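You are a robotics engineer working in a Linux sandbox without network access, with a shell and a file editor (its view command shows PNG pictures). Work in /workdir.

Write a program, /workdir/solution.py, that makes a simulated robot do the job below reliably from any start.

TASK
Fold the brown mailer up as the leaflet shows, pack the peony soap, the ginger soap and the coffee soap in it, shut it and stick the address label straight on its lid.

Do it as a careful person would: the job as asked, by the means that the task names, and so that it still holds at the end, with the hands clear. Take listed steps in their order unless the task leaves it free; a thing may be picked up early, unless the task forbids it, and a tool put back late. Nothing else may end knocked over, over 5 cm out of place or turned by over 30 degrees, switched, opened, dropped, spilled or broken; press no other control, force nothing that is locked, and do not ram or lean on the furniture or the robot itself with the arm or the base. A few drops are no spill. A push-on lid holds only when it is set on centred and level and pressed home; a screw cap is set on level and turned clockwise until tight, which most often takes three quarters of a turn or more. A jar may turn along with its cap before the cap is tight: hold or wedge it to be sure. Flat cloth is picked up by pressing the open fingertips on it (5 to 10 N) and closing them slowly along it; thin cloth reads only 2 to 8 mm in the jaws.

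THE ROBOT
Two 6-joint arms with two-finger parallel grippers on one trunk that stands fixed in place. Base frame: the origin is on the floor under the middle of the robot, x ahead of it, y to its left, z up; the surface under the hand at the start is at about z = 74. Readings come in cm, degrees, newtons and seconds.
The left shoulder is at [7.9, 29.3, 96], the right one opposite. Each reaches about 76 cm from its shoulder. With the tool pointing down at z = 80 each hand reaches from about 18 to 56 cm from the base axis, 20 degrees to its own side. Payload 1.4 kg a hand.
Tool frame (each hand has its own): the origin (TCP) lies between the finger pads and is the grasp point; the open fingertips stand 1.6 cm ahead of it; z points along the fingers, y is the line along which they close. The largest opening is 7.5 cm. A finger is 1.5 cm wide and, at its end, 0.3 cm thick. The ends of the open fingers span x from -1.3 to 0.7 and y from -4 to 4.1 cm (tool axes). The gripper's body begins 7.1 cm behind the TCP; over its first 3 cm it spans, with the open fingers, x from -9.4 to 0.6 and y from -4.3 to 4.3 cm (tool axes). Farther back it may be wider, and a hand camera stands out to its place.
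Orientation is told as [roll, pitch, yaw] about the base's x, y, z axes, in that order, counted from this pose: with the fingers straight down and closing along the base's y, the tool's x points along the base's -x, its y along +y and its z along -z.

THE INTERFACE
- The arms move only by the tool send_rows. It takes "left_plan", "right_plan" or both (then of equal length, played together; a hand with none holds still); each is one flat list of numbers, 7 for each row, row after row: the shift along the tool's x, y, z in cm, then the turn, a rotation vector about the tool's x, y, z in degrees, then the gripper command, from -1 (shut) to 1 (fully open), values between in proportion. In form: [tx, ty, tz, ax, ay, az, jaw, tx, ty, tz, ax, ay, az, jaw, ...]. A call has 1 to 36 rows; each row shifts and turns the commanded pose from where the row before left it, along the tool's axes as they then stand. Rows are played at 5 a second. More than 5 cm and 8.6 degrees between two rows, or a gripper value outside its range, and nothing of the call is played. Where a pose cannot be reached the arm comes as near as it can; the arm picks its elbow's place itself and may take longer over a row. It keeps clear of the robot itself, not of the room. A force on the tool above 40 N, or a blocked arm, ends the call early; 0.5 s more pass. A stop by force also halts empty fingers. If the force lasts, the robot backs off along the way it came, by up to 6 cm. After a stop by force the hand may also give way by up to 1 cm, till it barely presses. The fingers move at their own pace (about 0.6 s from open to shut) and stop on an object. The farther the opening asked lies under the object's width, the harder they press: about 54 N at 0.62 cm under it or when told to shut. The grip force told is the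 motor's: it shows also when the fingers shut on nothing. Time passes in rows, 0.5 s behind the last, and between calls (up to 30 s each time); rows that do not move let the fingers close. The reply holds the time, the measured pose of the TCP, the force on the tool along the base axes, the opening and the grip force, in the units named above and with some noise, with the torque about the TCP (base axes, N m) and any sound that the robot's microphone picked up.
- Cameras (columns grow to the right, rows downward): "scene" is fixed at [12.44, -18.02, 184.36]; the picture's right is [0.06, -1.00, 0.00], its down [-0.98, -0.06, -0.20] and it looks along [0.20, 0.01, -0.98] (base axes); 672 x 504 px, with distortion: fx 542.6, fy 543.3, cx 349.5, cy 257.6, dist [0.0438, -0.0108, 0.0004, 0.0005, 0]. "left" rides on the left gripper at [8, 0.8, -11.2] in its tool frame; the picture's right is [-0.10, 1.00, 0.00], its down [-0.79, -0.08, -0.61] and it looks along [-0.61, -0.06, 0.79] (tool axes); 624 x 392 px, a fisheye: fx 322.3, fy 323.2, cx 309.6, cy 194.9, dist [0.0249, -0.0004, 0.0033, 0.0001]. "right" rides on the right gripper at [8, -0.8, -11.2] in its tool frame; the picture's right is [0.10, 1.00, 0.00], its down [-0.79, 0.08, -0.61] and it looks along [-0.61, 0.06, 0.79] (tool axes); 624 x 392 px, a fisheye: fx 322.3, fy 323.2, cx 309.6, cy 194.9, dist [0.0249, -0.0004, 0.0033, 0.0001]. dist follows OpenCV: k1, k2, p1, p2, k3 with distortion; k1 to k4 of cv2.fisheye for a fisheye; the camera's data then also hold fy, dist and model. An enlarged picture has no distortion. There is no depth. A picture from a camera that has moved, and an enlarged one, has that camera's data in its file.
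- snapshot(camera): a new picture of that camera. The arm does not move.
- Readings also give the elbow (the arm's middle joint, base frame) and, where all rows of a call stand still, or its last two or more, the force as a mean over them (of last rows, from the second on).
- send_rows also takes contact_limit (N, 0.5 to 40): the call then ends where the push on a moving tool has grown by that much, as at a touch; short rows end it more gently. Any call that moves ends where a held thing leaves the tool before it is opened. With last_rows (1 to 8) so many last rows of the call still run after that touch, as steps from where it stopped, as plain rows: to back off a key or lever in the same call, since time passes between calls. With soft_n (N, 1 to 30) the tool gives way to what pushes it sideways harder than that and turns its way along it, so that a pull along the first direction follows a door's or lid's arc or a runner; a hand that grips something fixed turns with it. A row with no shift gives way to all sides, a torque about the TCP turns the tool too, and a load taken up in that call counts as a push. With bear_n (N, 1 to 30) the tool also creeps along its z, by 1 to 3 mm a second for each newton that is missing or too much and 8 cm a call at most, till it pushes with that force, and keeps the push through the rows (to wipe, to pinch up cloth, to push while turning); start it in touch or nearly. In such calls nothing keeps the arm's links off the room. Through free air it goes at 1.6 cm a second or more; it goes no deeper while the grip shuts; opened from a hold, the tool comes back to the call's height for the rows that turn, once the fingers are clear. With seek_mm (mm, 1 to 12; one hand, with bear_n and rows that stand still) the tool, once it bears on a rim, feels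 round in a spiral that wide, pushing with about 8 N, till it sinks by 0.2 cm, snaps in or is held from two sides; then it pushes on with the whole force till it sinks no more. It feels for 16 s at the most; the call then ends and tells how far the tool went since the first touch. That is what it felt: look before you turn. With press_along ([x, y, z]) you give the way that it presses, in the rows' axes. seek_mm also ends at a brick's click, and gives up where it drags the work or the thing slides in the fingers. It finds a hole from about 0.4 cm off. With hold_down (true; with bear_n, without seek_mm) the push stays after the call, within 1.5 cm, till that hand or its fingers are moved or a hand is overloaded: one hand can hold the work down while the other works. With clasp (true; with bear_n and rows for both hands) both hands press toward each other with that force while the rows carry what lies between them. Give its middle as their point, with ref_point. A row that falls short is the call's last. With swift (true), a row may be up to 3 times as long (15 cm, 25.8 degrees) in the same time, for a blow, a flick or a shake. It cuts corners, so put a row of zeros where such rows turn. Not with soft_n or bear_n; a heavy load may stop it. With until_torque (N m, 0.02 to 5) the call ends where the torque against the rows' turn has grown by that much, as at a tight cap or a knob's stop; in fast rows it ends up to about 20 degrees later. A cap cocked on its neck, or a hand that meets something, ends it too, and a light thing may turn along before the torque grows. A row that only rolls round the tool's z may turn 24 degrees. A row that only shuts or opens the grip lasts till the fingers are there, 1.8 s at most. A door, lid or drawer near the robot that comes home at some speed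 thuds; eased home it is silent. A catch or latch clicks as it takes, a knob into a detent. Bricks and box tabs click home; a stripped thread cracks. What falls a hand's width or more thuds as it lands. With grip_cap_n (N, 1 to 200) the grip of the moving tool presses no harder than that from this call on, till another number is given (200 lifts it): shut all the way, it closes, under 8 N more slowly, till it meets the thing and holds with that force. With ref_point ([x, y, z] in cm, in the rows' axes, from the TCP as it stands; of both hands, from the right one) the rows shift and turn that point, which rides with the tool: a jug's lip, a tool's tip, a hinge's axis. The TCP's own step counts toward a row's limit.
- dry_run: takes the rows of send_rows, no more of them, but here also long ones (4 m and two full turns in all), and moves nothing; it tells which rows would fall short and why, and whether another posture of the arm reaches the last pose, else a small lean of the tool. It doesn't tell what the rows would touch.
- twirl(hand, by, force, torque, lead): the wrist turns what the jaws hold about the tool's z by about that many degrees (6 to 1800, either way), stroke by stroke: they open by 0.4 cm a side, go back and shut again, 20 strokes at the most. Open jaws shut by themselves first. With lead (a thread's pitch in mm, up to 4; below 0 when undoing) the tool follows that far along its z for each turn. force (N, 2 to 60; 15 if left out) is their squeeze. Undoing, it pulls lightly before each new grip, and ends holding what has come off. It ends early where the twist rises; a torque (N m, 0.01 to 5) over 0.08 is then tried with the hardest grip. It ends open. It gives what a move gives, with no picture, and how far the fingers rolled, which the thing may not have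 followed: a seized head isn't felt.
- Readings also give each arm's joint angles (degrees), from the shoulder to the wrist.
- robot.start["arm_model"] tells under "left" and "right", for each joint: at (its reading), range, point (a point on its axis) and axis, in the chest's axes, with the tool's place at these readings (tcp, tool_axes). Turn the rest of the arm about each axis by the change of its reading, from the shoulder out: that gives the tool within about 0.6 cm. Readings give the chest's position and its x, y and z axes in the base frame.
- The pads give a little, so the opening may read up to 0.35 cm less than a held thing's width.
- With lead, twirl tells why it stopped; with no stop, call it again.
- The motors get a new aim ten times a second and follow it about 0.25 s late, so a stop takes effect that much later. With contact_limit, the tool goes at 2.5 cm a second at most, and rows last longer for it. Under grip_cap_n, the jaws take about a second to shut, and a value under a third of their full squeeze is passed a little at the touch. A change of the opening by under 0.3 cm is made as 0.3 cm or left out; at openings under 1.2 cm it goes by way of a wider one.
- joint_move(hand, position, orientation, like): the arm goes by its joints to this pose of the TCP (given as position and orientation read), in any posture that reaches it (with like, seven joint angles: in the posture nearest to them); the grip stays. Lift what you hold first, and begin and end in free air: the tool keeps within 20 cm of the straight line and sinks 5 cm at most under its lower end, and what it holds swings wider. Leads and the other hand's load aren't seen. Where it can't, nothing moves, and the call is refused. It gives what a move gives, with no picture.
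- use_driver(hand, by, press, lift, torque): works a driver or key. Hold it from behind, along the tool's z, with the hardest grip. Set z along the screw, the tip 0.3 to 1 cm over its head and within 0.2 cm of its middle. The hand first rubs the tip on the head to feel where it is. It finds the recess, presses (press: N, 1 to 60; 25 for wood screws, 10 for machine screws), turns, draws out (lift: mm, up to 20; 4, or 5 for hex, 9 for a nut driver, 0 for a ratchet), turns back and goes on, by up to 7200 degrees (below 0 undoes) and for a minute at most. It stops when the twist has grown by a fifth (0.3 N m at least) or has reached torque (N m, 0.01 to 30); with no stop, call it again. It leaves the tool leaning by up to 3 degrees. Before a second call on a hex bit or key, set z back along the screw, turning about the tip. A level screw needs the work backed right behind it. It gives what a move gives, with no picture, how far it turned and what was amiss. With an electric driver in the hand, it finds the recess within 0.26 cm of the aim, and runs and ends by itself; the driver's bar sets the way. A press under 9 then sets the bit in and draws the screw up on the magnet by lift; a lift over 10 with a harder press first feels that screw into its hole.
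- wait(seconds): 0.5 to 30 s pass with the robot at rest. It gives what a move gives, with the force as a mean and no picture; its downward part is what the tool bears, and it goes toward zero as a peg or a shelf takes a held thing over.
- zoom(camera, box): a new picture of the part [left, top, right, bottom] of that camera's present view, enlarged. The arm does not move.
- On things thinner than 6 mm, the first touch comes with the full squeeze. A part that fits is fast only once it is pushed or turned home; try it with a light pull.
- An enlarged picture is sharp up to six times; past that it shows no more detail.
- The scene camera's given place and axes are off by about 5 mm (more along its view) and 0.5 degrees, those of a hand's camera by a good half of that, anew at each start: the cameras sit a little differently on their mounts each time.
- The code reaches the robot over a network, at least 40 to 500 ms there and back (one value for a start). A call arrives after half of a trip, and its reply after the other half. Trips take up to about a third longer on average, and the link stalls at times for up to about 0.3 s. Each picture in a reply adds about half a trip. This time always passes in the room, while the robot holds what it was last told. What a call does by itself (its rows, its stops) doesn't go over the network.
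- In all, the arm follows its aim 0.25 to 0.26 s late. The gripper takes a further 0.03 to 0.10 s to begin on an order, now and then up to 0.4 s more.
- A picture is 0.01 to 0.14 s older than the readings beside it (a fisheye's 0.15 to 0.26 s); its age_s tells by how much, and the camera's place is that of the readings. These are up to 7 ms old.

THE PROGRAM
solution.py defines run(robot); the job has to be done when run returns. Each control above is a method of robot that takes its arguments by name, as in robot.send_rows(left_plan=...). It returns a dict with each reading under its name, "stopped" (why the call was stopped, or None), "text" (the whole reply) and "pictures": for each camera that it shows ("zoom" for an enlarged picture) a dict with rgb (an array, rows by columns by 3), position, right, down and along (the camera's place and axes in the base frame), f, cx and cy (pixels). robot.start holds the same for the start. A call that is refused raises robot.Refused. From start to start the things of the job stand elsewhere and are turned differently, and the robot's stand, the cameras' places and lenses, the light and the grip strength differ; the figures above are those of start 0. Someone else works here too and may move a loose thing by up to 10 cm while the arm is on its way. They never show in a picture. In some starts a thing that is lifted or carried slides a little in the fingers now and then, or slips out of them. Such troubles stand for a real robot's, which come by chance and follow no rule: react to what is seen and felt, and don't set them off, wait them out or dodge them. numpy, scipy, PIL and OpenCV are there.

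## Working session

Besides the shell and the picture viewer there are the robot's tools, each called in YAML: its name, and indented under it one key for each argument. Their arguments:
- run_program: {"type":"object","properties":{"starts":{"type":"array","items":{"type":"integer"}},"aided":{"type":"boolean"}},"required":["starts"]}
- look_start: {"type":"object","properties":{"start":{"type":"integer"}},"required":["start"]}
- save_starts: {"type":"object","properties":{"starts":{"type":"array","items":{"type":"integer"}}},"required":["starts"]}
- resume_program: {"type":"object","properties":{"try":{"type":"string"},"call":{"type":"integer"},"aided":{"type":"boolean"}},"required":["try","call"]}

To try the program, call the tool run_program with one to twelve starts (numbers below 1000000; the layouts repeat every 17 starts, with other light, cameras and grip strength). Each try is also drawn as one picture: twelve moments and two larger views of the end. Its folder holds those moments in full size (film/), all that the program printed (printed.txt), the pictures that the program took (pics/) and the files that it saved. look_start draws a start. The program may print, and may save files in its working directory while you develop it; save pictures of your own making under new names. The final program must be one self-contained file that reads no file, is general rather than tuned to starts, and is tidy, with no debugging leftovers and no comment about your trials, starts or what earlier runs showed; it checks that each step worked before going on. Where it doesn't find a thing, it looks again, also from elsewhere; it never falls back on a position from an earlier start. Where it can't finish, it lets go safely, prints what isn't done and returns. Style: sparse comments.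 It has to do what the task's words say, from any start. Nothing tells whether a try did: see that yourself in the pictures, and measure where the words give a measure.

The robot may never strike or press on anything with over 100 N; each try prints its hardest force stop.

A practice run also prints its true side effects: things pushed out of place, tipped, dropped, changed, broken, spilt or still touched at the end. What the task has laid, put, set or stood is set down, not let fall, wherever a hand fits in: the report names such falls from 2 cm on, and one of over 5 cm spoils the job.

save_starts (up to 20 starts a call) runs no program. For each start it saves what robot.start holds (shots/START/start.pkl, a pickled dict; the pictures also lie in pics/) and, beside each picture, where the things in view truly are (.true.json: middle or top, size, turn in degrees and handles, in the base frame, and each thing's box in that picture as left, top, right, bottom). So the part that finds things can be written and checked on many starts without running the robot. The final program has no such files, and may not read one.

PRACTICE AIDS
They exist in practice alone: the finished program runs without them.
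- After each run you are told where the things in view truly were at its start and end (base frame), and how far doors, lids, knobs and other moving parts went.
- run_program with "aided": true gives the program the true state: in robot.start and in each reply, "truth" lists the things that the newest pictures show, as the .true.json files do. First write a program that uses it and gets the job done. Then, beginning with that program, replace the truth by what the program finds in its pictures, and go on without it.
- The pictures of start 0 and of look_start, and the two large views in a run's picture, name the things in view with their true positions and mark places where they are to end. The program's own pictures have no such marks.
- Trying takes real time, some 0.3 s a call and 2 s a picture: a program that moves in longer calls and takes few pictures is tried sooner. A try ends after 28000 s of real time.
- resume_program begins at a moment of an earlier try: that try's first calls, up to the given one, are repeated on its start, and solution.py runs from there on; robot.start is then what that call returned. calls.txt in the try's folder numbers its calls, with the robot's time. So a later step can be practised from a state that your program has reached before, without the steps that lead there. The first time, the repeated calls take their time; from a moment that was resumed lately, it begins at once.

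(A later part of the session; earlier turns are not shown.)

```bash
cd /workdir; sed -n 1,520p final_solution.py
```

```text
import contextlib
import copy
import itertools
import re

import cv2
import numpy as np
from scipy import ndimage, optimize, spatial
from scipy.spatial.transform import Rotation

HANDS = ("left", "right")
SIDE = {"left": 1.0, "right": -1.0}
OTHER = {"left": "right", "right": "left"}
TOOL_DOWN = np.diag([-1.0, 1.0, -1.0])
EX, EY, EZ = np.eye(3)
TABLE = 74.0
OPEN = 7.5


class Failed(Exception):
    """The job can't be finished."""


class Lost(Exception):
    """The mailer is not in the pictures."""


def vec(*a):
    return np.array(a, float)


def norm(v):
    return np.linalg.norm(v, axis=-1)


def unit(v):
    v = np.asarray(v, float)
    return v / np.maximum(norm(v), 1e-12)[..., None]


def dot(a, b):
    return np.sum(a * b, axis=-1)


def sin(a):
    return np.sin(np.radians(a))


def cos(a):
    return np.cos(np.radians(a))


def atan2(y, x):
    return np.degrees(np.arctan2(y, x))


def wrap(a, period=360.0):
    return (a + period / 2) % period - period / 2


def from_rotvec(v):
    return cv2.Rodrigues(np.radians(np.asarray(v, float)))[0]


def rot(axis, angle):
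    return from_rotvec(unit(axis) * angle)


def rotvec(R):
    return Rotation.from_matrix(R).as_rotvec(degrees=True)


def pose(p=(0, 0, 0), R=None):
    T = np.eye(4)
    T[:3, 3] = p
    if R is not None:
        T[:3, :3] = R
    return T


def inv(T):
    return pose(-T[:3, :3].T @ T[:3, 3], T[:3, :3].T)


def apply(T, P):
    return np.asarray(P, float) @ T[:3, :3].T + T[:3, 3]


def turn_about(point, axis, angle):
    R = rot(axis, angle)
    return pose(point - R @ np.asarray(point, float), R)


def shifted(T, d):
    return pose(T[:3, 3] + d, T[:3, :3])


def nudged(T, twist):
    """T shifted and turned about its own origin, along the base axes."""
    return pose(T[:3, 3] + twist[:3], from_rotvec(twist[3:]) @ T[:3, :3])


def twist_between(A, B):
    return np.r_[B[:3, 3] - A[:3, 3], rotvec(B[:3, :3] @ A[:3, :3].T)]


def blend(A, B, s):
    return nudged(A, s * twist_between(A, B))


def gap(A, B):
    return norm(twist_between(A, B).reshape(2, 3))


def heading(T):
    return atan2(T[1, 0], T[0, 0])


def on_table(x, y, turn):
    """The frame of one place on the table, or of many."""
    T = np.zeros(np.shape(x) + (4, 4)) + pose(TABLE * EZ)
    T[..., 0, 0] = T[..., 1, 1] = cos(turn)
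    T[..., 1, 0], T[..., 0, 1], T[..., 0, 3], T[..., 1, 3] = sin(turn), -sin(turn), x, y
    return T


def spot_of(T):
    return vec(T[0, 3], T[1, 3], heading(T))


def spots(*ranges):
    """All combinations of the values in some ranges, each given as (first, last, step)."""
    axes = [np.arange(first, last + 1e-6, step) for first, last, step in ranges]
    return np.stack(np.meshgrid(*axes, indexing="ij"), -1).reshape(-1, len(ranges))


def spots_round(spot, far, step, turn, turn_step):
    return spot + spots((-far, far, step), (-far, far, step), (-turn, turn, turn_step))


def laid_at(where, points):
    """Points of a thing, for each of many spots (x, y, turn) that it may lie at."""
    T = on_table(*np.moveaxis(where, -1, 0))
    return np.asarray(points, float) @ np.swapaxes(T[..., :3, :3], -1, -2) + T[..., None, :3, 3]


class Camera:
    """A hand camera's picture with its fisheye lens model; T is the camera's pose (right, down, along)."""

    def __init__(self, picture):
        self.rgb = picture["rgb"]
        u, _, v = np.linalg.svd(np.array([picture["right"], picture["down"], picture["along"]]).T)
        self.T = pose(picture["position"], u @ v)
        self.f = vec(picture["f"], picture["fy"])
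        self.c = vec(picture["cx"], picture["cy"])
        self.dist = np.array(picture["dist"], float)
        self.size = vec(self.rgb.shape[1], self.rgb.shape[0])

    def pixels(self, P):
        """Pixels of points given in the camera's own frame."""
        k = self.dist
        r = np.maximum(np.hypot(P[..., 0], P[..., 1]), 1e-9)
        t = np.arctan2(r, P[..., 2])
        t2 = t * t
        return P[..., :2] * (t * (1 + t2 * (k[0] + t2 * (k[1] + t2 * (k[2] + t2 * k[3])))) / r)[..., None] * self.f + self.c

    def project(self, P):
        return self.pixels(apply(inv(self.T), P))

    def inside(self, uv, border=2):
        return np.all((uv >= border) & (uv <= self.size - 1 - border), -1)


class Kinematics:
    """Closed-form inverse kinematics of one arm, from the robot's own arm model."""

    def __init__(self, model, chest):
        keep = [0, 1, 3, 4, 5, 6]
        self.q0 = np.array(model["at"])[keep]
        self.range = np.array(model["range"])[keep]
        self.point = np.array(model["point"])[keep] + chest
        self.axis = unit(np.array(model["axis"])[keep])
        u, _, v = np.linalg.svd(np.array(model["tool_axes"]).T)
        self.tool0 = pose(np.array(model["tcp"]) + chest, u @ v)
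        p, a = self.point, self.axis
        wrist = p[4] + a[4] * ((p[5] - p[4]) @ a[4])
        self.wrist_in_tool = apply(inv(self.tool0), wrist)
        self.shoulder = vec(norm((p[1] - p[0])[:2]), p[1][2])
        self.length = norm(np.cross(np.diff([p[1], p[2], p[3], wrist], axis=0), a[1]))
        probe = vec(0, 20, 90, 40, 90, 0)
        self.zero = self.angles(self.tool(probe))[0]
        self.sign = np.sign(wrap(self.angles(self.tool(probe + 1))[0] - self.zero))
        self.zero -= self.sign * probe

    def frames(self, q):
        T, out = np.eye(4), []
        for p, a, d in zip(self.point, self.axis, q - self.q0):
            T = T @ turn_about(p, a, d)
            out.append(T)
        return np.array(out)

    def tool(self, q):
        return self.frames(q)[-1] @ self.tool0

    def joints(self, q):
        """A point on each joint's axis, the axes, and the tool's pose."""
        F = self.frames(q)
        R = F[:, :3, :3]
        return dot(R, self.point[:, None]) + F[:, :3, 3], dot(R, self.axis[:, None]), F[-1] @ self.tool0

    def angles(self, T):
        """The angles between the links for one or many tool poses, and the reach that is left."""
        x, y, z = (T[..., :3, k] for k in range(3))
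        w = T[..., :3, :3] @ self.wrist_in_tool + T[..., :3, 3] - self.point[0] * (1, 1, 0)
        radial = unit(w * (1, 1, 0))
        lateral = radial @ ((0, 1, 0), (-1, 0, 0), (0, 0, 0))
        slope = atan2(z[..., 2], dot(z, radial))
        a, b, c = self.length
        out, up = dot(w, radial) - c * cos(slope) - self.shoulder[0], w[..., 2] - c * sin(slope) - self.shoulder[1]
        span = np.hypot(out, up)
        upper, lower = (np.degrees(np.arccos(np.clip((u * u + span * span - v * v) / (2 * u * span), -1, 1)))
                        for u, v in ((a, b), (b, a)))
        line = atan2(up, out)
        across = sin(slope)[..., None] * radial - cos(slope)[..., None] * EZ
        return np.stack([atan2(w[..., 1], w[..., 0]), line + upper, -upper - lower, slope - line + lower,
                         np.degrees(np.arcsin(dot(z, lateral))), atan2(dot(across, y), dot(across, x))], -1), a + b - span

    def limb(self, T):
        """For each of many tool poses: four points along the forearm, then three from the wrist to the hand."""
        yaw, upper, bend = self.angles(T)[0].T[:3]
        link = [np.column_stack([cos(yaw) * cos(a), sin(yaw) * cos(a), sin(a)]) for a in (0 * upper, upper, upper + bend)]
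        elbow = vec(*self.point[0, :2], self.shoulder[1]) + self.shoulder[0] * link[0] + self.length[0] * link[1]
        hand = [T[:, :3, :3] @ (self.wrist_in_tool + z * EZ) + T[:, :3, 3] for z in (0, 4.6)]
        return np.stack([elbow + s * self.length[1] * link[2] for s in np.linspace(0, 1, 5)] + hand, axis=1)

    def solve(self, T):
        angles, slack = self.angles(T)
        middle = self.range.mean(axis=1)
        return middle + wrap(self.sign * (angles - self.zero) - middle), slack

    def margin(self, T, offsets=0.0):
        """Degrees to the nearest joint limit; below zero the pose is out of reach."""
        q, slack = self.solve(T)
        q = q - offsets
        return np.minimum(np.minimum(q - self.range[:, 0], self.range[:, 1] - q).min(axis=-1), 10 * (slack - 0.5))


def read_pose(reply, hand):
    R = Rotation.from_euler("xyz", reply[hand + "_orientation"], degrees=True).as_matrix()
    return pose(reply[hand + "_position"], R @ TOOL_DOWN)


def screw(axis, point, origin):
    """Twist about origin of a one-degree turn about each given line."""
    axis = np.atleast_2d(axis)
    return np.hstack([np.radians(np.cross(axis, origin - point)), axis]).T


def slide(direction):
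    direction = np.atleast_2d(direction)
    return np.hstack([direction, 0 * direction]).T


class Step:
    """A pose of the hand, its opening, and the force and torque (N cm) that it is to exert at a point of it."""

    def __init__(self, T, opening=None, force=(0, 0, 0), point=(0.3, 0, 1.6), torque=(0, 0, 0)):
        self.T, self.opening = T, opening
        self.load = np.r_[force, np.cross(T[:3, :3] @ point, force) + torque].astype(float)

    def placed(self, frame, opening=None):
        step = Step(frame @ self.T, opening if self.opening is None else self.opening)
        step.load = (self.load.reshape(2, 3) @ frame[:3, :3].T).ravel()
        return step

    def mirrored(self, side):
        M = np.diag([1.0, side, 1.0, 1.0])
        step = Step(M @ self.T @ M, self.opening)
        step.load = self.load * (1, side, 1, side, 1, side)
        return step

    def toward(self, other, s):
        step = Step(blend(self.T, other.T, s), self.opening + s * (other.opening - self.opening))
        step.load = self.load + s * (other.load - self.load)
        return step


def as_steps(path):
    return [g if isinstance(g, Step) else Step(g) for g in (path if isinstance(path, list) else [path])]


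class Arm:
    """One arm: where it truly is, given its readings, and what to command to get it somewhere."""

    LAG = vec(0.32, 1.1, 0.87, 0.75, 0.6, 0.63)
    BIAS = vec(0, -0.13, -0.2, -0.1, 0, 0)
    STIFFNESS = vec(140, 140, 140, 17.5, 17.5, 17.5)
    PLAY = vec(0.22, 0.08, 0.06, 0.0, 0.08, 0.1)
    # Joint offsets, sag, link lengths, base shift, tool shift, passing error, camera mount.
    SPREAD = np.r_[1.3, 2.0, 2.5, 2.5, 2.0, 3.0, [0.7] * 3, [0.2] * 3, [0.5] * 3, [0.1] * 3,
                   [0.07] * 3, [0.15] * 3, [0.17] * 3, [0.2] * 3]
    PASSING, MOUNT = slice(18, 24), slice(24, 30)

    def __init__(self, name, start):
        self.name = name
        self.kin = Kinematics(start["arm_model"][name], np.array(start["chest position"]))
        self.error = np.zeros(len(self.SPREAD))
        self.aim = self.read = read_pose(start, name)
        self.eye = inv(self.read) @ Camera(start["pictures"][name]).T
        self.q = self.want = self.kin.solve(self.read)[0]
        self.way = np.zeros(6)
        self.trim = np.zeros((2, 6))
        self.step = Step(self.read, OPEN)
        self.width = OPEN
        self.adrift = False

    def model(self, q, way, with_slopes=False):
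        e = self.error
        points, axes, T = self.kin.joints(q)
        load = np.cross(apply(T, (-3, 0, -10)) - points[1:4], -EZ) @ axes[1] / 30
        points, axes, T = self.kin.joints(q + e[:6] + np.r_[0, e[6:9] * load, 0, 0] - self.PLAY * way)
        shifts = slide(np.vstack([unit(np.diff(points[1:5], axis=0)), np.eye(3), T[:3, :3].T]))
        true = nudged(T, shifts @ e[9:18] + e[self.PASSING])
        if not with_slopes:
            return true
        turns = screw(axes, points, T[:3, 3])
        return true, np.hstack([turns, turns[:, 1:4] * load, shifts, np.eye(6)])

    def camera_pose(self, q):
        """The hand camera's true pose, and how its twist depends on the arm's errors."""
        T, slopes = self.model(q, self.push(), True)
        C = T @ nudged(self.eye, self.error[self.MOUNT])
        carry = np.hstack([slide(np.eye(3)), screw(np.eye(3), T[:3, 3], C[:3, 3])])
        return C, np.hstack([carry @ slopes, np.kron(np.eye(2), T[:3, :3])])

    def push(self):
        return np.tanh((self.kin.solve(self.aim)[0] - self.q) / 0.3)

    @property
    def goal(self):
        return self.step.T

    @property
    def at(self):
        return self.model(self.q, self.push())

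    def update(self, reply):
        self.read = read_pose(reply, self.name)
        self.q = self.kin.solve(self.read)[0]
        self.width = reply[self.name + "_width"]

    def reading_for(self, T, way):
        guess = T
        for _ in range(3):
            q = self.kin.solve(guess)[0]
            guess = guess @ inv(self.model(q, way)) @ T
        return guess

    def margin(self, T):
        return self.kin.margin(T, self.error[:6]) if T.ndim > 2 else self.kin.margin(self.reading_for(T, 0.0))

    def rows(self, steps):
        """Commanded poses for steps; each joint is led by what its friction and its load hold it back."""
        out, want, way = [], self.want, self.way
        for step in steps:
            q = self.kin.solve(self.reading_for(step.T, 0.0))[0]
            loaded = q + step.load @ self.jacobian(q) / self.STIFFNESS
            way = np.clip(way + (loaded - want) / 0.15, -1, 1)
            self.trim = self.trim * np.exp(-np.abs(loaded - want) / 6)
            want = loaded
            led = np.clip(loaded + self.lead(q, way), *(self.kin.range + (0.3, -0.3)).T)
            out.append((self.kin.tool(led), step, want, way))
        return out

    def jacobian(self, q):
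        points, axes, T = self.kin.joints(q)
        return np.hstack([np.cross(axes, T[:3, 3] - points), axes]).T

    def lead(self, q, way):
        points, axes, T = self.kin.joints(q)
        lever = np.abs(np.cross(apply(T, (-3, 0, -10)) - points, EZ) @ axes[1])
        lag = self.LAG + self.PLAY + (0, 0.033 * (lever[1] - 35), 0, 0.02 * lever[3], 0, 0)
        return way * (lag + np.where(way > 0, *self.trim)) + self.BIAS

    def miss(self):
        tips = [apply(T, [(0, 4, 1.6), (0, -4, 1.6)]) for T in (self.goal, self.at)]
        return norm(tips[0] - tips[1]).max()

    def correct(self):
        """Adds to each joint's lead what it fell short by in free air, or turns a joint round that went well past."""
        short = self.kin.solve(self.reading_for(self.goal, 0.0))[0] - (self.q - self.PLAY * self.push())
        self.way = self.way.copy()
        for j, size in enumerate((0.2, 0.2, 0.25, 0.4, 0.4, 0.8)):
            if abs(self.way[j]) > 0.99 and self.way[j] * short[j] > 0:
                self.trim[int(short[j] < 0), j] += 0.8 * abs(short[j])
            elif abs(short[j]) > size:
                self.way[j] = np.sign(short[j])
                self.trim[int(short[j] < 0), j] = -0.15
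        self.trim = np.clip(self.trim, -0.8, 0.8)

    def let_be(self):
        self.aim, self.want, self.way = self.read, self.q, np.zeros(6)
        self.step = Step(self.at, self.step.opening)


class Arms:
    """Turns paths of true hand poses into rows and keeps track of what was commanded."""

    def __init__(self, robot):
        self.robot = robot
        self.reply = robot.start
        self.arm = {h: Arm(h, robot.start) for h in HANDS}
        self.sounds = ""

    def __getitem__(self, hand):
        return self.arm[hand]

    def note(self, reply):
        self.reply = reply
        self.sounds += " ".join(line for line in reply["text"].splitlines() if line.startswith("heard"))
        for arm in self.arm.values():
            arm.update(reply)

    def play(self, steps, **options):
        """Plays steps for one or both hands. Returns False where the call ended early."""
        rows = {h: self[h].rows(s) for h, s in steps.items()}
        fine, last = [], {h: self[h].aim for h in rows}
        for row in zip(*rows.values()):
            far = np.max([gap(last[h], r[0]) for h, r in zip(rows, row)], axis=0)
            n = int(max(1, np.ceil(far[0] / 4.9), np.ceil(far[1] / 8.5)))
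            fine += [{h: (blend(last[h], r[0], (i + 1) / n), *r[1:]) for h, r in zip(rows, row)} for i in range(n)]
            last = {h: r[0] for h, r in zip(rows, row)}
        for first in range(0, len(fine), 36):
            part, plans = fine[first:first + 36], {}
            for h in rows:
                aims = [self[h].aim] + [row[h][0] for row in part]
                plans[h + "_plan"] = []
                for before, after, row in zip(aims, aims[1:], part):
                    change = inv(before) @ after
                    jaw = np.clip(2 * row[h][1].opening / OPEN - 1, -1, 1)
                    plans[h + "_plan"] += [round(float(x), 4) for x in (*change[:3, 3], *rotvec(change[:3, :3]), jaw)]
            reply = self.robot.send_rows(**plans, **options)
            ended = re.search(r"(?:as far as the arm can:|stopped in) row (\d+)", reply["text"])
            for h, row in part[min(int(ended.group(1)), len(part)) - 1 if ended else -1].items():
                self[h].aim, self[h].step, self[h].want, self[h].way = row
            self.note(reply)
            if "now the measured one" in reply["text"]:
                idle = {h: self[h].step for h in HANDS if h not in rows}
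                for hand, arm in self.arm.items():
                    load = norm(arm.step.load[:3])
                    arm.let_be()
                    arm.adrift |= load > 2
                    if load > 18 or hand in rows and "left the tool" not in reply["text"]:
                        self.anchor(hand)
                if "left the tool" in reply["text"]:
                    left = fine[first + min(int(ended.group(1)), len(part)) - 1:]
                    return self.play({h: [idle[h] if h in idle else row[h][1] for row in left] for h in HANDS}, **options)
                if idle:
                    self.play({h: [step] * 2 for h, step in idle.items()})
            for hand in re.findall(r"(left|right) hand out of reach", reply["text"]):
                self.anchor(hand)
            if ended or reply["stopped"]:
                return False
        return True

    def anchor(self, hand):
        """Makes the commanded pose known again after the arm has fallen short of it or sprung back from a stop."""
        self[hand].let_be()
        position, orientation, joints = (self.reply[f"{hand}_{name}"] for name in ("position", "orientation", "joint angles"))
        try:
            self.note(self.robot.joint_move(hand=hand, position=position, orientation=orientation, like=joints))
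            self[hand].adrift = False
        except self.robot.Refused:
            pass

    def move(self, paths, frame=np.eye(4), speed=20.0, spin=40.0, rest=0, **options):
        """Moves hands in step through lists of steps or plain poses, given in a frame."""
        paths = {h: as_steps(p) for h, p in paths.items()}
        last = {h: self[h].step for h in paths}
        steps = {h: [] for h in paths}
        for k in range(max(map(len, paths.values()))):
            goals = {h: p[min(k, len(p) - 1)].placed(frame, last[h].opening) for h, p in paths.items()}
            far = np.max([gap(last[h].T, goals[h].T) for h in paths], axis=0)
            n = int(max(1, np.ceil(5 * far[0] / speed - 0.05), np.ceil(5 * far[1] / spin - 0.05)))
            for h in paths:
                steps[h] += [last[h].toward(goals[h], (i + 1) / n) for i in range(n)]
            last = goals
        return self.play({h: s + s[-1:] * rest for h, s in steps.items()}, **options)

    def settle(self, *hands, within=0.3):
        for _ in range(2):
            off = [h for h in hands if self[h].miss() > within]
            if not off:
                break
            for h in off:
                self[h].correct()
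            self.play({h: [self[h].step] * 2 for h in off})

    def grip(self, openings, **options):
        steps = {h: self[h].step.placed(np.eye(4)) for h in openings}
        for h, opening in openings.items():
            steps[h].opening = opening
        self.play({h: [step] for h, step in steps.items()}, **options)

    def wait(self, seconds):
        self.note(self.robot.wait(seconds=seconds))


# The blank in its own frame (cm): origin under the middle of the base, x toward the lid, y to the left.
CARD = 0.28
HALF_X, HALF_Y, WALL = 5.9, 10.8, 6.75
LID_X, TUCK_X, TUCK_END = 12.65, 24.15, 30.3
TOP_Y, INNER_Y, INNER_END = 17.65, 18.35, 24.82
EAR_Y, EAR_END, WING_Y, WING_END = 10.5, 15.95, 9.73, 15.57


def blank_panels():
    """name: (parent, point on the crease, crease axis, outline)."""
    def both(half):
        return half + [(x, -y) for x, y in half[::-1]]
```

```bash
cd /workdir; sed -n 520,1100p final_solution.py
```

```text
        return half + [(x, -y) for x, y in half[::-1]]

    notch = [(-12.63 + 1.07 * sin(a), 1.07 * cos(a)) for a in (0, 25, 50, 77)]
    panels = {
        "base": (None, None, None, both([(-HALF_X, HALF_Y), (HALF_X, HALF_Y)])),
        "front": ("base", (-HALF_X, 0), EY, both([(-HALF_X, EAR_Y), (-12.63, EAR_Y)] + notch)),
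        "back": ("base", (HALF_X, 0), -EY, both([(HALF_X, EAR_Y), (LID_X, EAR_Y)])),
        "lid": ("back", (LID_X, 0), -EY, both([(LID_X, WING_Y), (TUCK_X, WING_Y)])),
        "tuck": ("lid", (TUCK_X, 0), -EY,
                 both([(TUCK_X, 9.22), (28.1, 9.22), (28.95, 9.05), (29.65, 8.58), (30.13, 7.87), (TUCK_END, 7.0)])),
    }
    ear = [(6.17, EAR_Y), (6.17, 15.55), (6.57, EAR_END), (10.85, EAR_END), (12.22, 13.5), (12.42, EAR_Y)]
    wing = [(12.95, WING_Y), (13.1, 10.75), (13.55, 11.8), (14.2, 12.7), (15.1, 13.65), (16.3, 14.6),
            (17.8, WING_END), (21.4, WING_END), (23.45, WING_Y)]
    for hand, s in SIDE.items():
        def side(points):
            return [(x, s * y) for x, y in points]

        def strip(y0, x0, y1, x1):
            return side([(-x0, y0), (x0, y0), (x1, y1), (-x1, y1)])

        panels[hand + " outer"] = ("base", (0, s * HALF_Y), s * EX, strip(HALF_Y, 6.02, TOP_Y, 6.02))
        panels[hand + " top"] = (hand + " outer", (0, s * TOP_Y), s * EX, strip(TOP_Y, 5.62, INNER_Y, 5.6))
        panels[hand + " inner"] = (hand + " top", (0, s * INNER_Y), s * EX, strip(INNER_Y, 5.6, INNER_END, 5.33))
        panels[hand + " front ear"] = ("front", (0, s * EAR_Y), s * EX, side([(-x, y) for x, y in ear]))
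        panels[hand + " back ear"] = ("back", (0, s * EAR_Y), s * EX, side(ear))
        panels[hand + " wing"] = ("lid", (0, s * WING_Y), s * EX, side(wing))
    return panels


PANELS = blank_panels()
NAMES = list(PANELS)
CREASES = NAMES[1:]


def fold(angles):
    """For each panel, the map from flat coordinates to the folded mailer's."""
    frames = {"base": np.eye(4)}
    for name in CREASES:
        parent, point, axis, _ = PANELS[name]
        frames[name] = frames[parent] @ turn_about(vec(*point, CARD / 2), axis, angles.get(name, 0.0))
    return frames


def moved_by(name):
    return [] if name == "base" else [name] + moved_by(PANELS[name][0])


def sides_of(outline):
    """Start, end and outward normal of each side of a polygon."""
    a = np.array(outline, float)
    b = np.roll(a, -1, axis=0)
    t = unit(b - a) * np.sign(np.sum(a[:, 0] * b[:, 1] - a[:, 1] * b[:, 0]))
    return a, b, np.column_stack([t[:, 1], -t[:, 0]])


def panel_bounds():
    """Each panel's convex outline as rows of (normal, distance)."""
    bounds = np.tile(vec(0, 0, 1), (len(NAMES), 12, 1))
    for k, name in enumerate(NAMES):
        a, _, n = sides_of(cv2.convexHull(np.float32(PANELS[name][3]))[:, 0])
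        bounds[k, :len(a)] = np.column_stack([n, dot(a, n)])
    return bounds


BOUNDS = panel_bounds()


def depth_in(points):
    """How far flat points (..., panel, 2) lie inside their panels."""
    return np.min(BOUNDS[..., 2] - dot(points[..., None, :], BOUNDS[..., :2]), axis=-1)


def edge_samples(step=0.7):
    """Points along all panel outlines: panel, place, outward normal, and the panel across a crease or -1."""
    rows = []
    for k, name in enumerate(NAMES):
        for a, b, n in zip(*sides_of(PANELS[name][3])):
            count = max(1, int(norm(b - a) / step))
            for s in (np.arange(count) + 0.5) / count:
                p = a + s * (b - a)
                across = np.flatnonzero(depth_in(np.tile(p + 0.05 * n, (len(NAMES), 1))) > 0)
                rows.append((k, *p, 0, *n, 0, across[0] if len(across) else -1))
    rows = np.array(rows)
    return rows[:, 0].astype(int), rows[:, 1:4], rows[:, 4:7], rows[:, 7].astype(int)


EDGE_PANEL, EDGE_POINT, EDGE_NORMAL, EDGE_ACROSS = edge_samples()
CARRIES = np.array([[c in moved_by(name) for c in CREASES] for name in NAMES], float)


def edge_points(angles, outward=0.0):
    """Points along the panels' edges, for the mailer in a given shape."""
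    F = np.array(list(fold(angles).values()))[EDGE_PANEL]
    return dot(F[:, :3, :3], (EDGE_POINT + outward * EDGE_NORMAL)[:, None]) + F[:, :3, 3]


def hits(frames, eye, points):
    """For each ray from eye through a point and each panel: where it meets it, in units of the point's range."""
    back = np.array([inv(F) for F in frames])
    origin = back[:, :3, :3] @ eye + back[:, :3, 3]
    ray = np.einsum("kij,nj->nki", back[:, :3, :3], points - eye)
    t = (CARD / 2 - origin[:, 2]) / np.where(np.abs(ray[..., 2]) < 1e-9, 1e-9, ray[..., 2])
    inside = depth_in(origin[:, :2] + t[..., None] * ray[..., :2]) > 0
    return np.where(inside & (t > 0), t, np.inf)


def box_corners(x, y, z):
    return np.array([(a, b, c) for a in x for b in y for c in z], float)


def hand_parts(hand, opening):
    """The hand as convex pieces in its tool frame."""
    finger = [(1.6, -0.4, 0.25), (0.0, -1.4, 0.45), (-1.7, -3.0, 0.7), (-5.5, -6.8, 2.3), (-7.1, -7.6, 2.3)]
    parts = []
    for s in (1, -1):
        rings = [box_corners((x, 0.65), (s * opening / 2, s * (opening / 2 + thick)), (z,)) for z, x, thick in finger]
        parts += [np.vstack(rings[:3]), np.vstack(rings[2:])]
    y = 0.8 * SIDE[hand]
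    return parts + [box_corners((-9.4, 0.6), (-4.3, 4.3), (-7.1, -10.1)),
                    box_corners((-7.6, -1.2), (-3.2, 3.2), (-10.1, -20.0)),
                    np.vstack([box_corners((-1.5,), (-1.2, 1.2), (-11, -14)), box_corners((9,), (y - 1, y + 1), (-13, -15))]),
                    box_corners((6.3, 11.5), (y - 2.2, y + 2.2), (-10.2, -15.5))]


def hand_points(hand, opening):
    """Points spread over the hand, in its tool frame."""
    points = np.vstack([(part + (part[:, None] - part) * s).reshape(-1, 3)
                        for part in hand_parts(hand, opening) for s in (0, 1 / 3)])
    points = points[np.argsort(-norm(points - (-2, 0, -9)))]
    return points[np.unique(np.round(points / 2.2), axis=0, return_index=True)[1]]


def signed(image):
    return np.clip(2 * image - 1, -1, 1)


class View:
    """A picture prepared for telling card and other things from the blue table; source is the hand that took it."""

    def __init__(self, source, picture, arms):
        self.source = source
        self.camera = Camera(picture)
        self.q = arms[source].kin.solve(self.camera.T @ inv(arms[source].eye))[0]
        smooth = cv2.GaussianBlur(self.camera.rgb.astype(np.float32), (0, 0), 0.8)
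        self.warm = (smooth[..., 0] - smooth[..., 2]) / (smooth.sum(axis=2) + 60)
        self.light = np.log(smooth.sum(axis=2) + 40)
        self.camera.T = arms[source].camera_pose(self.q)[0]
        self.mask_robot(arms, 45)
        clear = self.hidden == 0
        red = np.log((smooth[..., 0] + 15) / (smooth[..., 2] + 15))
        red -= np.percentile(red[clear], 10)
        self.glare = self.light - np.percentile(self.light[clear & (red < 0.06)], 70)
        self.foreign = signed(np.maximum(red - 0.06, 0.4 * (self.glare - 0.3)) / 0.28)

    def values(self, image, points):
        """An image's values at points in the room; NaN where they are out of view."""
        uv = self.camera.project(points)
        u, v = np.moveaxis(np.int32(np.clip(uv + 0.5, 0, self.camera.size - 1)), -1, 0)
        return np.where(self.camera.inside(uv) & (self.hidden[v, u] == 0), image[v, u], np.nan)

    def without(self, place, angles):
        """The map of what isn't table, with the mailer left out."""
        image, points = self.foreign.copy(), apply(inv(self.camera.T) @ place, edge_points(angles, 0.25))
        for k in range(len(NAMES)):
            ahead = points[(EDGE_PANEL == k) & (unit(points)[:, 2] > 0.2)]
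            if len(ahead):
                cv2.fillPoly(image, [np.int32(self.camera.pixels(ahead))], 0.0)
        return image

    def mask_robot(self, arms, beyond):
        """Marks where the robot is in the picture, as far as it is nearer than beyond."""
        cam = self.camera
        mask = np.zeros(cam.rgb.shape[:2], np.uint8)
        for hand in HANDS:
            arm = arms[hand]
            T = arm.at if hand != self.source else cam.T @ inv(nudged(arm.eye, arm.error[Arm.MOUNT]))
            parts = [apply(T, part) for part in hand_parts(hand, arm.width)]
            if hand == self.source:
                parts = parts[:5]
            else:
                joints = arm.kin.joints(arm.q)[0]
                cube = box_corners(*[(-3.3, 3.3)] * 3)
                parts += [np.vstack([a + cube, b + cube]) for a, b in zip(joints[1:4], joints[2:5])]
            for part in parts:
                local = apply(inv(cam.T), np.vstack([part, (part[:, None] + part).reshape(-1, 3) / 2]))
                if local[:, 2].min() > -2 and norm(local).min() < beyond:
                    cv2.fillConvexPoly(mask, cv2.convexHull(np.int32(cam.pixels(local))), 1)
        self.hidden = cv2.dilate(mask, np.ones((7, 7), np.uint8))

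    def along(self, image, uv, normal, offsets):
        grid = np.float32(uv[:, None] + normal[:, None] * offsets[:, None])
        return cv2.remap(image, grid[..., 0], grid[..., 1], cv2.INTER_LINEAR, borderMode=cv2.BORDER_REPLICATE)


def find_fingertip(rgb, guess):
    """The pixel of a dark fingertip against a bright ground, or None."""
    u, v = np.int32(guess)
    patch = np.float32(rgb[v - 18:v + 26, u - 20:u + 20].max(axis=2))
    patch = cv2.resize(patch, None, fx=4, fy=4, interpolation=cv2.INTER_CUBIC)
    dark, bright = np.percentile(patch[-24:], 15), np.median(patch[:64])
    if bright < 1.8 * dark + 20:
        return None
    labels = cv2.connectedComponents(np.uint8(patch < (dark + bright) / 2))[1]
    ys, xs = np.nonzero(labels == np.bincount(labels[-16:].ravel(), minlength=2)[1:].argmax() + 1)
    end = ys < ys.min() + 16
    if ys.min() == 0 or np.ptp(xs[end]) > 40:
        return None
    return vec(u - 20, v - 18) + (vec(xs[end].mean(), ys.min()) + 0.5) / 4 - 0.5


def visible_edges(camera, place, angles):
    """The mailer's edges that a camera sees: pixel, normal, slopes of the pixel's offset, and their kind."""
    folded = fold(angles)
    frames = np.array([place @ folded[name] for name in NAMES])
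    eye = camera.T[:3, 3]
    R = frames[EDGE_PANEL, :3, :3]
    middle = dot(R, (EDGE_POINT + CARD / 2 * EZ)[:, None]) + frames[EDGE_PANEL, :3, 3]
    outward, up = dot(R, EDGE_NORMAL[:, None]), R[:, :, 2]
    facing = dot(unit(eye - middle), up)
    P = middle + up * np.sign(facing)[:, None] * CARD / 2
    uv = camera.project(P)
    keep = camera.inside(uv, 5) & (np.abs(facing) > 0.12) & ((P - eye) @ camera.T[:3, 2] > 2)
    index = np.flatnonzero(keep)
    t = hits(frames, eye, P[index] - 0.15 * outward[index])
    t[np.arange(len(index)), EDGE_PANEL[index]] = np.inf
    index = index[t.min(axis=1) > 1]
    P, uv, outward, up = P[index], uv[index], outward[index], up[index]
    tangent = unit(camera.project(P + 0.05 * np.cross(up, outward)) - uv)
    normal = tangent[:, ::-1] * (1, -1)
    normal *= np.sign(dot(normal, camera.project(P + 0.05 * outward) - uv))[:, None]
    push = np.column_stack([dot(camera.project(P + 0.02 * e) - uv, normal) / 0.02 for e in np.eye(3)])
    aside = unit(push)
    against_card = np.isfinite(hits(frames, eye, P + 0.5 * aside).min(axis=1))

    def turning(point, axes):
        return np.radians(np.cross(P - point, push) @ axes.T)

    creases = np.zeros((len(P), len(CREASES)))
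    for k, name in enumerate(CREASES):
        F = frames[k + 1]
        creases[:, k] = turning(apply(F, (*PANELS[name][1], CARD / 2)), F[:3, :3] @ PANELS[name][2])
    creases *= CARRIES[EDGE_PANEL[index]]
    slopes = np.hstack([push, turning(place[:3, 3], np.eye(3)), creases, -push, -turning(eye, np.eye(3))])
    across = EDGE_ACROSS[index]
    bend = dot(frames[across, :3, 2], up)
    useful = (across < 0) | (bend < 0.85)
    return uv[useful], normal[useful], slopes[useful], against_card[useful], index[useful]


def edge_strength(view, uv, normal, against_card, reach):
    """How much each offset along the normal looks like the expected edge."""
    offsets = np.arange(-reach - 1.5, reach + 1.6, 0.5)
    warm, light = (view.along(image, uv, normal, offsets) for image in (view.warm, view.light))
    cooler, darker = warm[:, :-6] - warm[:, 6:], light[:, :-6] - light[:, 6:]
    strength = np.where(against_card[:, None], np.abs(darker) / 0.25, cooler / 0.16)
    strength *= np.clip(warm[:, :-6] / 0.08, 0, 1)
    return offsets[3:-3], strength * (view.along(view.hidden, uv, normal, offsets[3:-3]) == 0)


def support(view, place, angles):
    """How well a picture bears out the edges of a mailer in this place and shape."""
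    uv, normal, _, against_card, _ = visible_edges(view.camera, place, angles)
    if not len(uv):
        return 0.0
    offsets, strength = edge_strength(view, uv, normal, against_card, 4)
    found = np.max(np.clip(strength, 0, 1) * np.exp(-0.5 * (offsets / 3.0) ** 2), axis=1)
    return np.sum((found - 0.3) * (view.along(view.hidden, uv, normal, np.zeros(1))[:, 0] == 0))


class Tracker:
    """Kalman filter over the mailer's place and creases and the errors of the arms and cameras."""

    PLACE, ANGLES, OWN = slice(0, 6), slice(6, 22), 22
    BLOCK = {"left": slice(22, 52), "right": slice(52, 82)}

    def __init__(self, arms):
        self.arms = arms
        self.place = on_table(0, 0, 0)
        self.angles = dict.fromkeys(CREASES, 0.0)
        self.cov = np.diag(np.r_[2, 2, 0.01, 0.01, 0.01, 4, [0.1] * 16, Arm.SPREAD, Arm.SPREAD] ** 2)
        self.seen_from = {h: arms[h].q for h in HANDS}
        for hand in HANDS:
            q = arms[hand].kin.solve(pose((38, 12 * SIDE[hand], 82), TOOL_DOWN))[0]
            slopes = np.zeros((3, len(self.cov)))
            slopes[:, self.BLOCK[hand]][:, :24] = arms[hand].model(q, 0.0, True)[1][:3]
            self.measure(slopes, np.zeros(3), 0.45)

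    def measure(self, slopes, surprise, sigma):
        gain = self.cov @ slopes.T @ np.linalg.inv(slopes @ self.cov @ slopes.T + sigma ** 2 * np.eye(len(slopes)))
        self.shift(gain @ surprise)
        self.cov -= gain @ slopes @ self.cov

    def shift(self, d):
        self.place = nudged(self.place, d[self.PLACE])
        self.angles = {name: self.angles[name] + x for name, x in zip(CREASES, d[self.ANGLES])}
        for hand in HANDS:
            self.arms[hand].error += d[self.BLOCK[hand]]

    def kept(self):
        return copy.deepcopy((self.place, self.angles, self.cov, self.seen_from, [self.arms[h].error for h in HANDS]))

    def restore(self, kept):
        self.place, self.angles, self.cov, self.seen_from, errors = copy.deepcopy(kept)
        for hand, error in zip(HANDS, errors):
            self.arms[hand].error = error

    def forget(self, k, sigma):
        self.cov[k, :] = self.cov[:, k] = 0
        self.cov[k, k] = sigma ** 2

    def expect(self, angles, sigma):
        for name, angle in angles.items():
            self.angles[name] = float(angle)
            self.forget(6 + CREASES.index(name), sigma)

    def may_have_moved(self, far, turn):
        self.cov[[0, 1, 5], [0, 1, 5]] += vec(far, far, turn) ** 2

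    def doubt(self, hand):
        block = self.BLOCK[hand]
        self.cov[block, block] += np.diag(np.r_[[0.6] * 6, [0.2] * 3, [0] * 9, [0.25] * 3, [0.3] * 3, [0] * 6] ** 2)

    def age(self, hand):
        """The part of an arm's error that its model doesn't cover fades as the arm moves on."""
        arm, first = self.arms[hand], self.BLOCK[hand].start
        k = np.arange(first, first + 30)[Arm.PASSING]
        keep = 0.9 * np.exp(-norm(arm.q - self.seen_from[hand]) / 60)
        arm.error[Arm.PASSING] *= keep
        self.cov[k, :] *= keep
        self.cov[:, k] *= keep
        self.cov[k, k] += (1 - keep ** 2) * Arm.SPREAD[Arm.PASSING] ** 2
        self.seen_from[hand] = arm.q

    def fit_mount(self, hand, views):
        """Places the hand's camera by where the open fingertips appear in its pictures."""
        arm, cam = self.arms[hand], views[0].camera
        columns = np.arange(len(self.cov))[self.BLOCK[hand]][Arm.MOUNT]
        for tip in (vec(0.6, 3.98, 1.6), vec(0.6, -3.98, 1.6)):
            def pixel(change):
                return cam.pixels(apply(inv(nudged(arm.eye, arm.error[Arm.MOUNT] + change)), tip))

            found = [find_fingertip(view.camera.rgb, pixel(0)) for view in views]
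            found = [uv for uv in found if uv is not None and norm(uv - pixel(0)) < 17]
            if found:
                slopes = np.zeros((2, len(self.cov)))
                slopes[:, columns] = np.transpose([(pixel(0.01 * e) - pixel(0)) / 0.01 for e in np.eye(6)])
                self.measure(slopes, np.median(found, axis=0) - pixel(0), 0.8)

    def camera_pose(self, view):
        return self.arms[view.source].camera_pose(view.q)

    def fit(self, views, shapes=()):
        """Brings the estimate in line with the pictures, in that one of several shapes which they bear out best.

        Returns the share of the expected edges that was found.
        """
        for hand in {view.source for view in views}:
            self.age(hand)
        G = [np.eye(self.OWN, len(self.cov))]
        poses = []
        for view in views:
            T, slopes = self.camera_pose(view)
            G.append(np.zeros((6, len(self.cov))))
            G[-1][:, self.BLOCK[view.source]] = slopes
            poses.append(T)
            view.camera.T = T
            view.mask_robot(self.arms, norm(T[:3, 3] - self.place[:3, 3]) + 12)
        G = np.vstack(G)
        # The arm's model is less exact where the elbow is almost straight.
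        stretched = [np.interp(view.q[2], (30, 48), (1, 0)) for view in views]
        noise = np.diag(np.r_[np.zeros(self.OWN), np.outer(stretched, [0.6] * 3 + [1] * 3).ravel()] ** 2 + 1e-4)
        if shapes:
            self.expect(shapes[0], 3)
            doubtful = np.any([CARRIES[:, CREASES.index(name)] for name in shapes[0]], axis=0)
            y = self.align(views, poses, G @ self.cov @ G.T + noise, doubtful)[0]
            place = nudged(self.place, y[self.PLACE])
            angles = {name: self.angles[name] + x for name, x in zip(CREASES, y[self.ANGLES])}
            scores = [sum(support(view, place, {**angles, **shape}) for view in views) for shape in shapes]
            self.expect(shapes[np.argmax(scores)], 3)
        prior = G @ self.cov @ G.T + noise
        y, info, found = self.align(views, poses, prior)
        gain = self.cov @ G.T @ np.linalg.inv(prior)
        self.shift(gain @ y)
        explained = y - noise @ np.linalg.solve(prior, y)
        targets = [nudged(T, d) for T, d in zip(poses, explained[self.OWN:].reshape(-1, 6))]
        left = [twist_between(self.camera_pose(view)[0], T) for view, T in zip(views, targets)]
        self.shift(gain @ np.concatenate([np.zeros(self.OWN), *left]))
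        self.cov -= gain @ (prior - np.linalg.inv(info)) @ gain.T
        self.cov = (self.cov + self.cov.T) / 2
        for view in views:
            view.camera.T = self.camera_pose(view)[0]
        return found

    def fit_best(self, views, shapes, trials):
        """Fits on the first assumption or, where that goes badly, on the best one.

        An assumption is a place of the mailer, how far off that may be, the arms in doubt and a handicap.
        """
        before, fits = self.kept(), []
        for place, moved, doubted, handicap in trials:
            self.restore(before)
            self.place = place
            self.may_have_moved(*moved)
            for hand in doubted:
                self.doubt(hand)
            fits.append((self.fit(views, shapes) - handicap, self.kept()))
            if fits[0][0] > 0.6:
                return
        self.restore(max(fits, key=lambda fit: fit[0])[1])
        for view in views:
            view.camera.T = self.camera_pose(view)[0]

    def align(self, views, poses, prior, ignored=np.zeros(len(NAMES), bool)):
        y, stiff = np.zeros(len(prior)), np.linalg.inv(prior)
        for trust in (1, 0.8, 0.6, 0.4, 0.25, 0.12, 0.05, 0, 0):
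            place = nudged(self.place, y[self.PLACE])
            angles = {name: self.angles[name] + x for name, x in zip(CREASES, y[self.ANGLES])}
            rows = []
            for k, (view, T) in enumerate(zip(views, poses)):
                own = slice(self.OWN + 6 * k, self.OWN + 6 * k + 6)
                view.camera.T = nudged(T, y[own])
                uv, normal, slopes, against_card, index = visible_edges(view.camera, place, angles)
                if not len(uv):
                    continue
                J = np.zeros((len(uv), len(y)))
                J[:, :self.OWN], J[:, own] = slopes[:, :self.OWN], slopes[:, self.OWN:]
                spread = np.minimum(trust * np.sqrt(dot(J @ prior, J)), 22) + 1.3
                offsets, strength = edge_strength(view, uv, normal, against_card, np.ceil(2.2 * spread.max()))
                peaks = strength * (strength >= ndimage.maximum_filter1d(strength, 3, axis=1))
                score = np.minimum(peaks, 1.2) * np.exp(-0.35 * (offsets / spread[:, None]) ** 2)
                best = np.argmax(score * (np.abs(offsets) < 2.2 * spread[:, None]), axis=1)
                n = np.arange(len(uv))
                a, b, c = (strength[n, np.clip(best + i, 0, len(offsets) - 1)] for i in (-1, 0, 1))
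                d = offsets[best] + 0.25 * np.clip((c - a) / np.maximum(2 * b - a - c, 1e-6), -1, 1)
                weight = np.clip((peaks[n, best] - 0.2) / 0.6, 0, 1) * (np.abs(d) < 2.2 * spread)
                free = (view.along(view.hidden, uv, normal, np.zeros(1))[:, 0] == 0) & ~ignored[EDGE_PANEL[index]]
                rows.append((J[free], d[free], weight[free], spread[free]))
            if not rows:
                return 0 * y, stiff, 0.0
            J, d, weight, spread = (np.concatenate(part) for part in zip(*rows))
            step = np.zeros(len(y))
            for _ in range(6):
                w = weight / (1 + ((d - J @ step) / (0.6 * spread)) ** 2) / (spread + 0.5) ** 2
                info = stiff + J.T @ (J * w[:, None])
                step = np.linalg.solve(info, J.T @ (w * d) - stiff @ y)
            y += step
        return y, info, np.sum((weight > 0.2) & (np.abs(d - J @ step) < 1.5)) / max(1, len(d))


SOAP = vec(7.6, 4.6, 2.0)
LABEL, LABEL_Z = vec(6.0, 9.0), 7.6


def shares(view, image, where, *groups):
    """For each spot and each group of a thing's points, the sum of an image's values there over the group's size."""
    cuts = np.cumsum([len(group) for group in groups])[:-1]
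    out = []
    for part in np.array_split(where, len(where) // 2000 + 1):
        values = np.nan_to_num(view.values(image, laid_at(part, np.vstack(groups))))
        out.append([v.mean(axis=1) for v in np.split(values, cuts, axis=1)])
    return np.hstack(out)


def border(size, offset, z, count=5):
    """Points along the four sides of a rectangle, offset outward."""
    a, b, n = sides_of(box_corners((-1, 1), (-1, 1), (0,))[[0, 1, 3, 2], :2] * size[:2] / 2)
    points = a[:, None] + (b - a)[:, None] * (np.arange(count)[:, None] + 0.5) / count + offset * n[:, None]
    return np.dstack([points, np.full((4, count), z)])


def mailer_scores(views, place, angles, where):
    """How well the pictures show card inside the mailer's outline and none outside, for each spot."""
    frames = np.array(list(fold(angles).values()))
    inner, outer = edge_points(angles, -1.3), edge_points(angles, 1.5)
    score = 0
    for view in views:
        eye = apply(inv(place), view.camera.T[:3, 3])
        rim = np.flatnonzero(np.isinf(hits(frames, eye, outer).min(axis=1)))[::3]
        if len(rim):
            card = signed(np.minimum(view.warm - 0.09, 0.45 - view.warm) / 0.08)
            inside, outside = shares(view, card, where, inner[rim], outer[rim])
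            score = score + (inside - outside) / 2
    return score


def find_mailer(views, angles):
    """Where the mailer lies, and how well the pictures bear that out."""
    where = spots((24, 62, 2.5), (-20, 32, 2.5), (-180, 174, 6))
    for far, step, turn in ((2, 1, 6), (1, 0.5, 2), (0, 1, 0)):
        scores = mailer_scores(views, on_table(40, 0, 0), angles, where)
        where = spots_round(where[np.argmax(scores)], far, step, turn, 2 * step)
    return where[0], scores.max()


def fit_soap(view, image, spot):
    """Refines a soap's spot by its silhouette, whose size tells how far off it is. Returns the spot, its height and the fit."""
    corners, height = box_corners(*[(-x / 2, x / 2) for x in SOAP[:2]], (0, SOAP[2])), 0.0
    for far, turn in ((1.5, 15), (1.0, 8), (0.6, 6), (0.24, 2.4)):
        eye = apply(inv(on_table(*spot)), view.camera.T[:3, 3]) - height * EZ
        shadow = eye + (corners - eye) * eye[2] / (eye[2] - corners[:, 2:])
        a, b, n = sides_of(cv2.convexHull(np.float32(shadow[:, :2]))[:, 0])
        rim = [(p + s * unit(q - p), m) for p, q, m in zip(a, b, n) for s in np.arange(0.3, norm(q - p), 0.6)]
        points, normals = np.pad(np.swapaxes(rim, 0, 1), ((0, 0), (0, 0), (0, 1)))
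        groups = [np.vstack([points + s * x * normals for x in (0.15, 0.3, 0.3 + far / 2)]) for s in (-1, 1)]
        options = []
        for rise in (-far / 2, 0, far / 2):
            where = spots_round(spot + rot(EZ, spot[2]) @ eye * (1, 1, 0) * rise / eye[2], far, far / 3, turn, turn / 3)
            inside, outside = shares(view, image, where, *[group + (height + rise) * EZ for group in groups])
            fits = (inside - outside) / 2 - 0.02 * (height + rise) ** 2
            options.append((where[np.argmax(fits)], height + rise, fits.max()))
        spot, height, fit = max(options, key=lambda option: option[2])
    return spot, height, fit


def soap_kind(view, spot, height):
    """Tells the soaps apart by the colour of their ends against that of the paper band."""
    ends, band = (laid_at(spot, box_corners(x, (-1.6, -0.8, 0, 0.8, 1.6), (SOAP[2] + height,)))
                  for x in ((-3.3, -2.8, 2.8, 3.3), (-1.4, -0.7, 0, 0.7, 1.4)))
    ends, band = (np.array([view.values(c + 10.0, points) for c in np.moveaxis(view.camera.rgb, -1, 0)]) for points in (ends, band))
    if min(np.isfinite(ends[0]).sum(), np.isfinite(band[0]).sum()) < 8:
        return None
    red, green, blue = np.log(np.nanmedian(ends, axis=1) / np.nanpercentile(band, 70, axis=1))
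    if red < -0.42:
        return "coffee" if blue < red - 0.15 else None
    if blue < green - 0.18:
        return "ginger"
    return "peony" if green < min(red, blue) - 0.03 and green < -0.08 else None


def find_soaps(view, image, where):
    """For each soap that a picture shows at one of the given spots: how well it fits, and its spot."""
    top = box_corners((-3.1, -1.6, 0, 1.6, 3.1), (-1.6, 0, 1.6), (SOAP[2],))
    inside, *sides = shares(view, image, where, top, *border(SOAP, 1.8, SOAP[2] / 2))
    scores, found = np.minimum(inside, 0.3 * inside - 0.7 * np.mean(sides, axis=0)), {}
    for _ in range(9):
        if scores.max() < 0.4:
            break
        guess = where[np.argmax(scores)]
        spot, height, fit = fit_soap(view, image, guess)
        alike = np.abs(wrap(where[:, 2] - guess[2], 180)) < (99 if fit > 0.6 else 25)
        scores[alike & (norm(where[:, :2] - guess[:2]) < 4)] = 0
        kind = soap_kind(view, spot, height)
        if kind and fit > found.get(kind, (0.45,))[0]:
            found[kind] = fit, spot
    return found


def find_label(view, where):
    """The likeliest spot of the label, white with the dark feeder behind it, and how well it fits."""
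    white, dark = signed((view.glare + 0.25) / 0.7), signed(np.minimum(-view.glare / 0.4, (0.13 - view.warm) / 0.08))
    behind = box_corners((5, 7, 9), (-3.5, 0, 3.5), (LABEL_Z,))
    inside, outside = border(LABEL, -0.7, LABEL_Z, 7), border(LABEL, 1.0, LABEL_Z)
    for step in (0.5, 0.25, 0.1):
        parts = shares(view, white, where, *inside, *outside)
        scores = np.sort(parts[:4] - parts[4:], axis=0)[:3].mean(axis=0) / 2
        scores = np.minimum(scores, 0.2 + shares(view, dark, where, behind)[0])
        best = where[np.argmax(scores)]
        where = spots_round(best, 2 * step, step, 16 * step, 8 * step)
    return best, scores.max()


def fit_label(view, T, spread):
    """Refines the label's pose by its white outline. Returns the pose and the share of it that was found."""
    a, b, n = sides_of(box_corners((-1, 1), (-1, 1), (0,))[[0, 1, 3, 2], :2] * LABEL / 2)
    points = np.column_stack([np.concatenate([a + s * (b - a) for s in np.linspace(0.06, 0.94, 16)]), np.zeros(64)])
    along, outward = (np.column_stack([np.tile(v, (16, 1)), np.zeros(64)]) for v in (unit(b - a), n))
    y, white = np.zeros(6), cv2.GaussianBlur(np.float32(view.camera.rgb.min(axis=2)), (0, 0), 0.8) + 13

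    def pixels(y, offset=0):
        return view.camera.project(apply(nudged(T, y), points + offset))

    for reach in (22, 14, 8, 4, 3):
        uv = pixels(y)
        normal = unit(pixels(y, 0.05 * along) - uv)[:, ::-1] * (1, -1)
        normal *= np.sign(dot(normal, pixels(y, 0.05 * outward) - uv))[:, None]
        offsets = np.arange(-reach - 8, reach + 8.1, 0.5)
        light = view.along(white, uv, normal, offsets)
        beyond = ndimage.maximum_filter1d(light, 12, axis=1)[:, 25:-7]
        step = (light[:, 13:-19] - np.maximum(light[:, 19:-13], beyond)) / np.percentile(light, 90)
        d = offsets[16:-16][np.argmax(step + 0.5 * (light[:, 13:-19] - light[:, 19:-13]) / np.percentile(light, 90), axis=1)]
```

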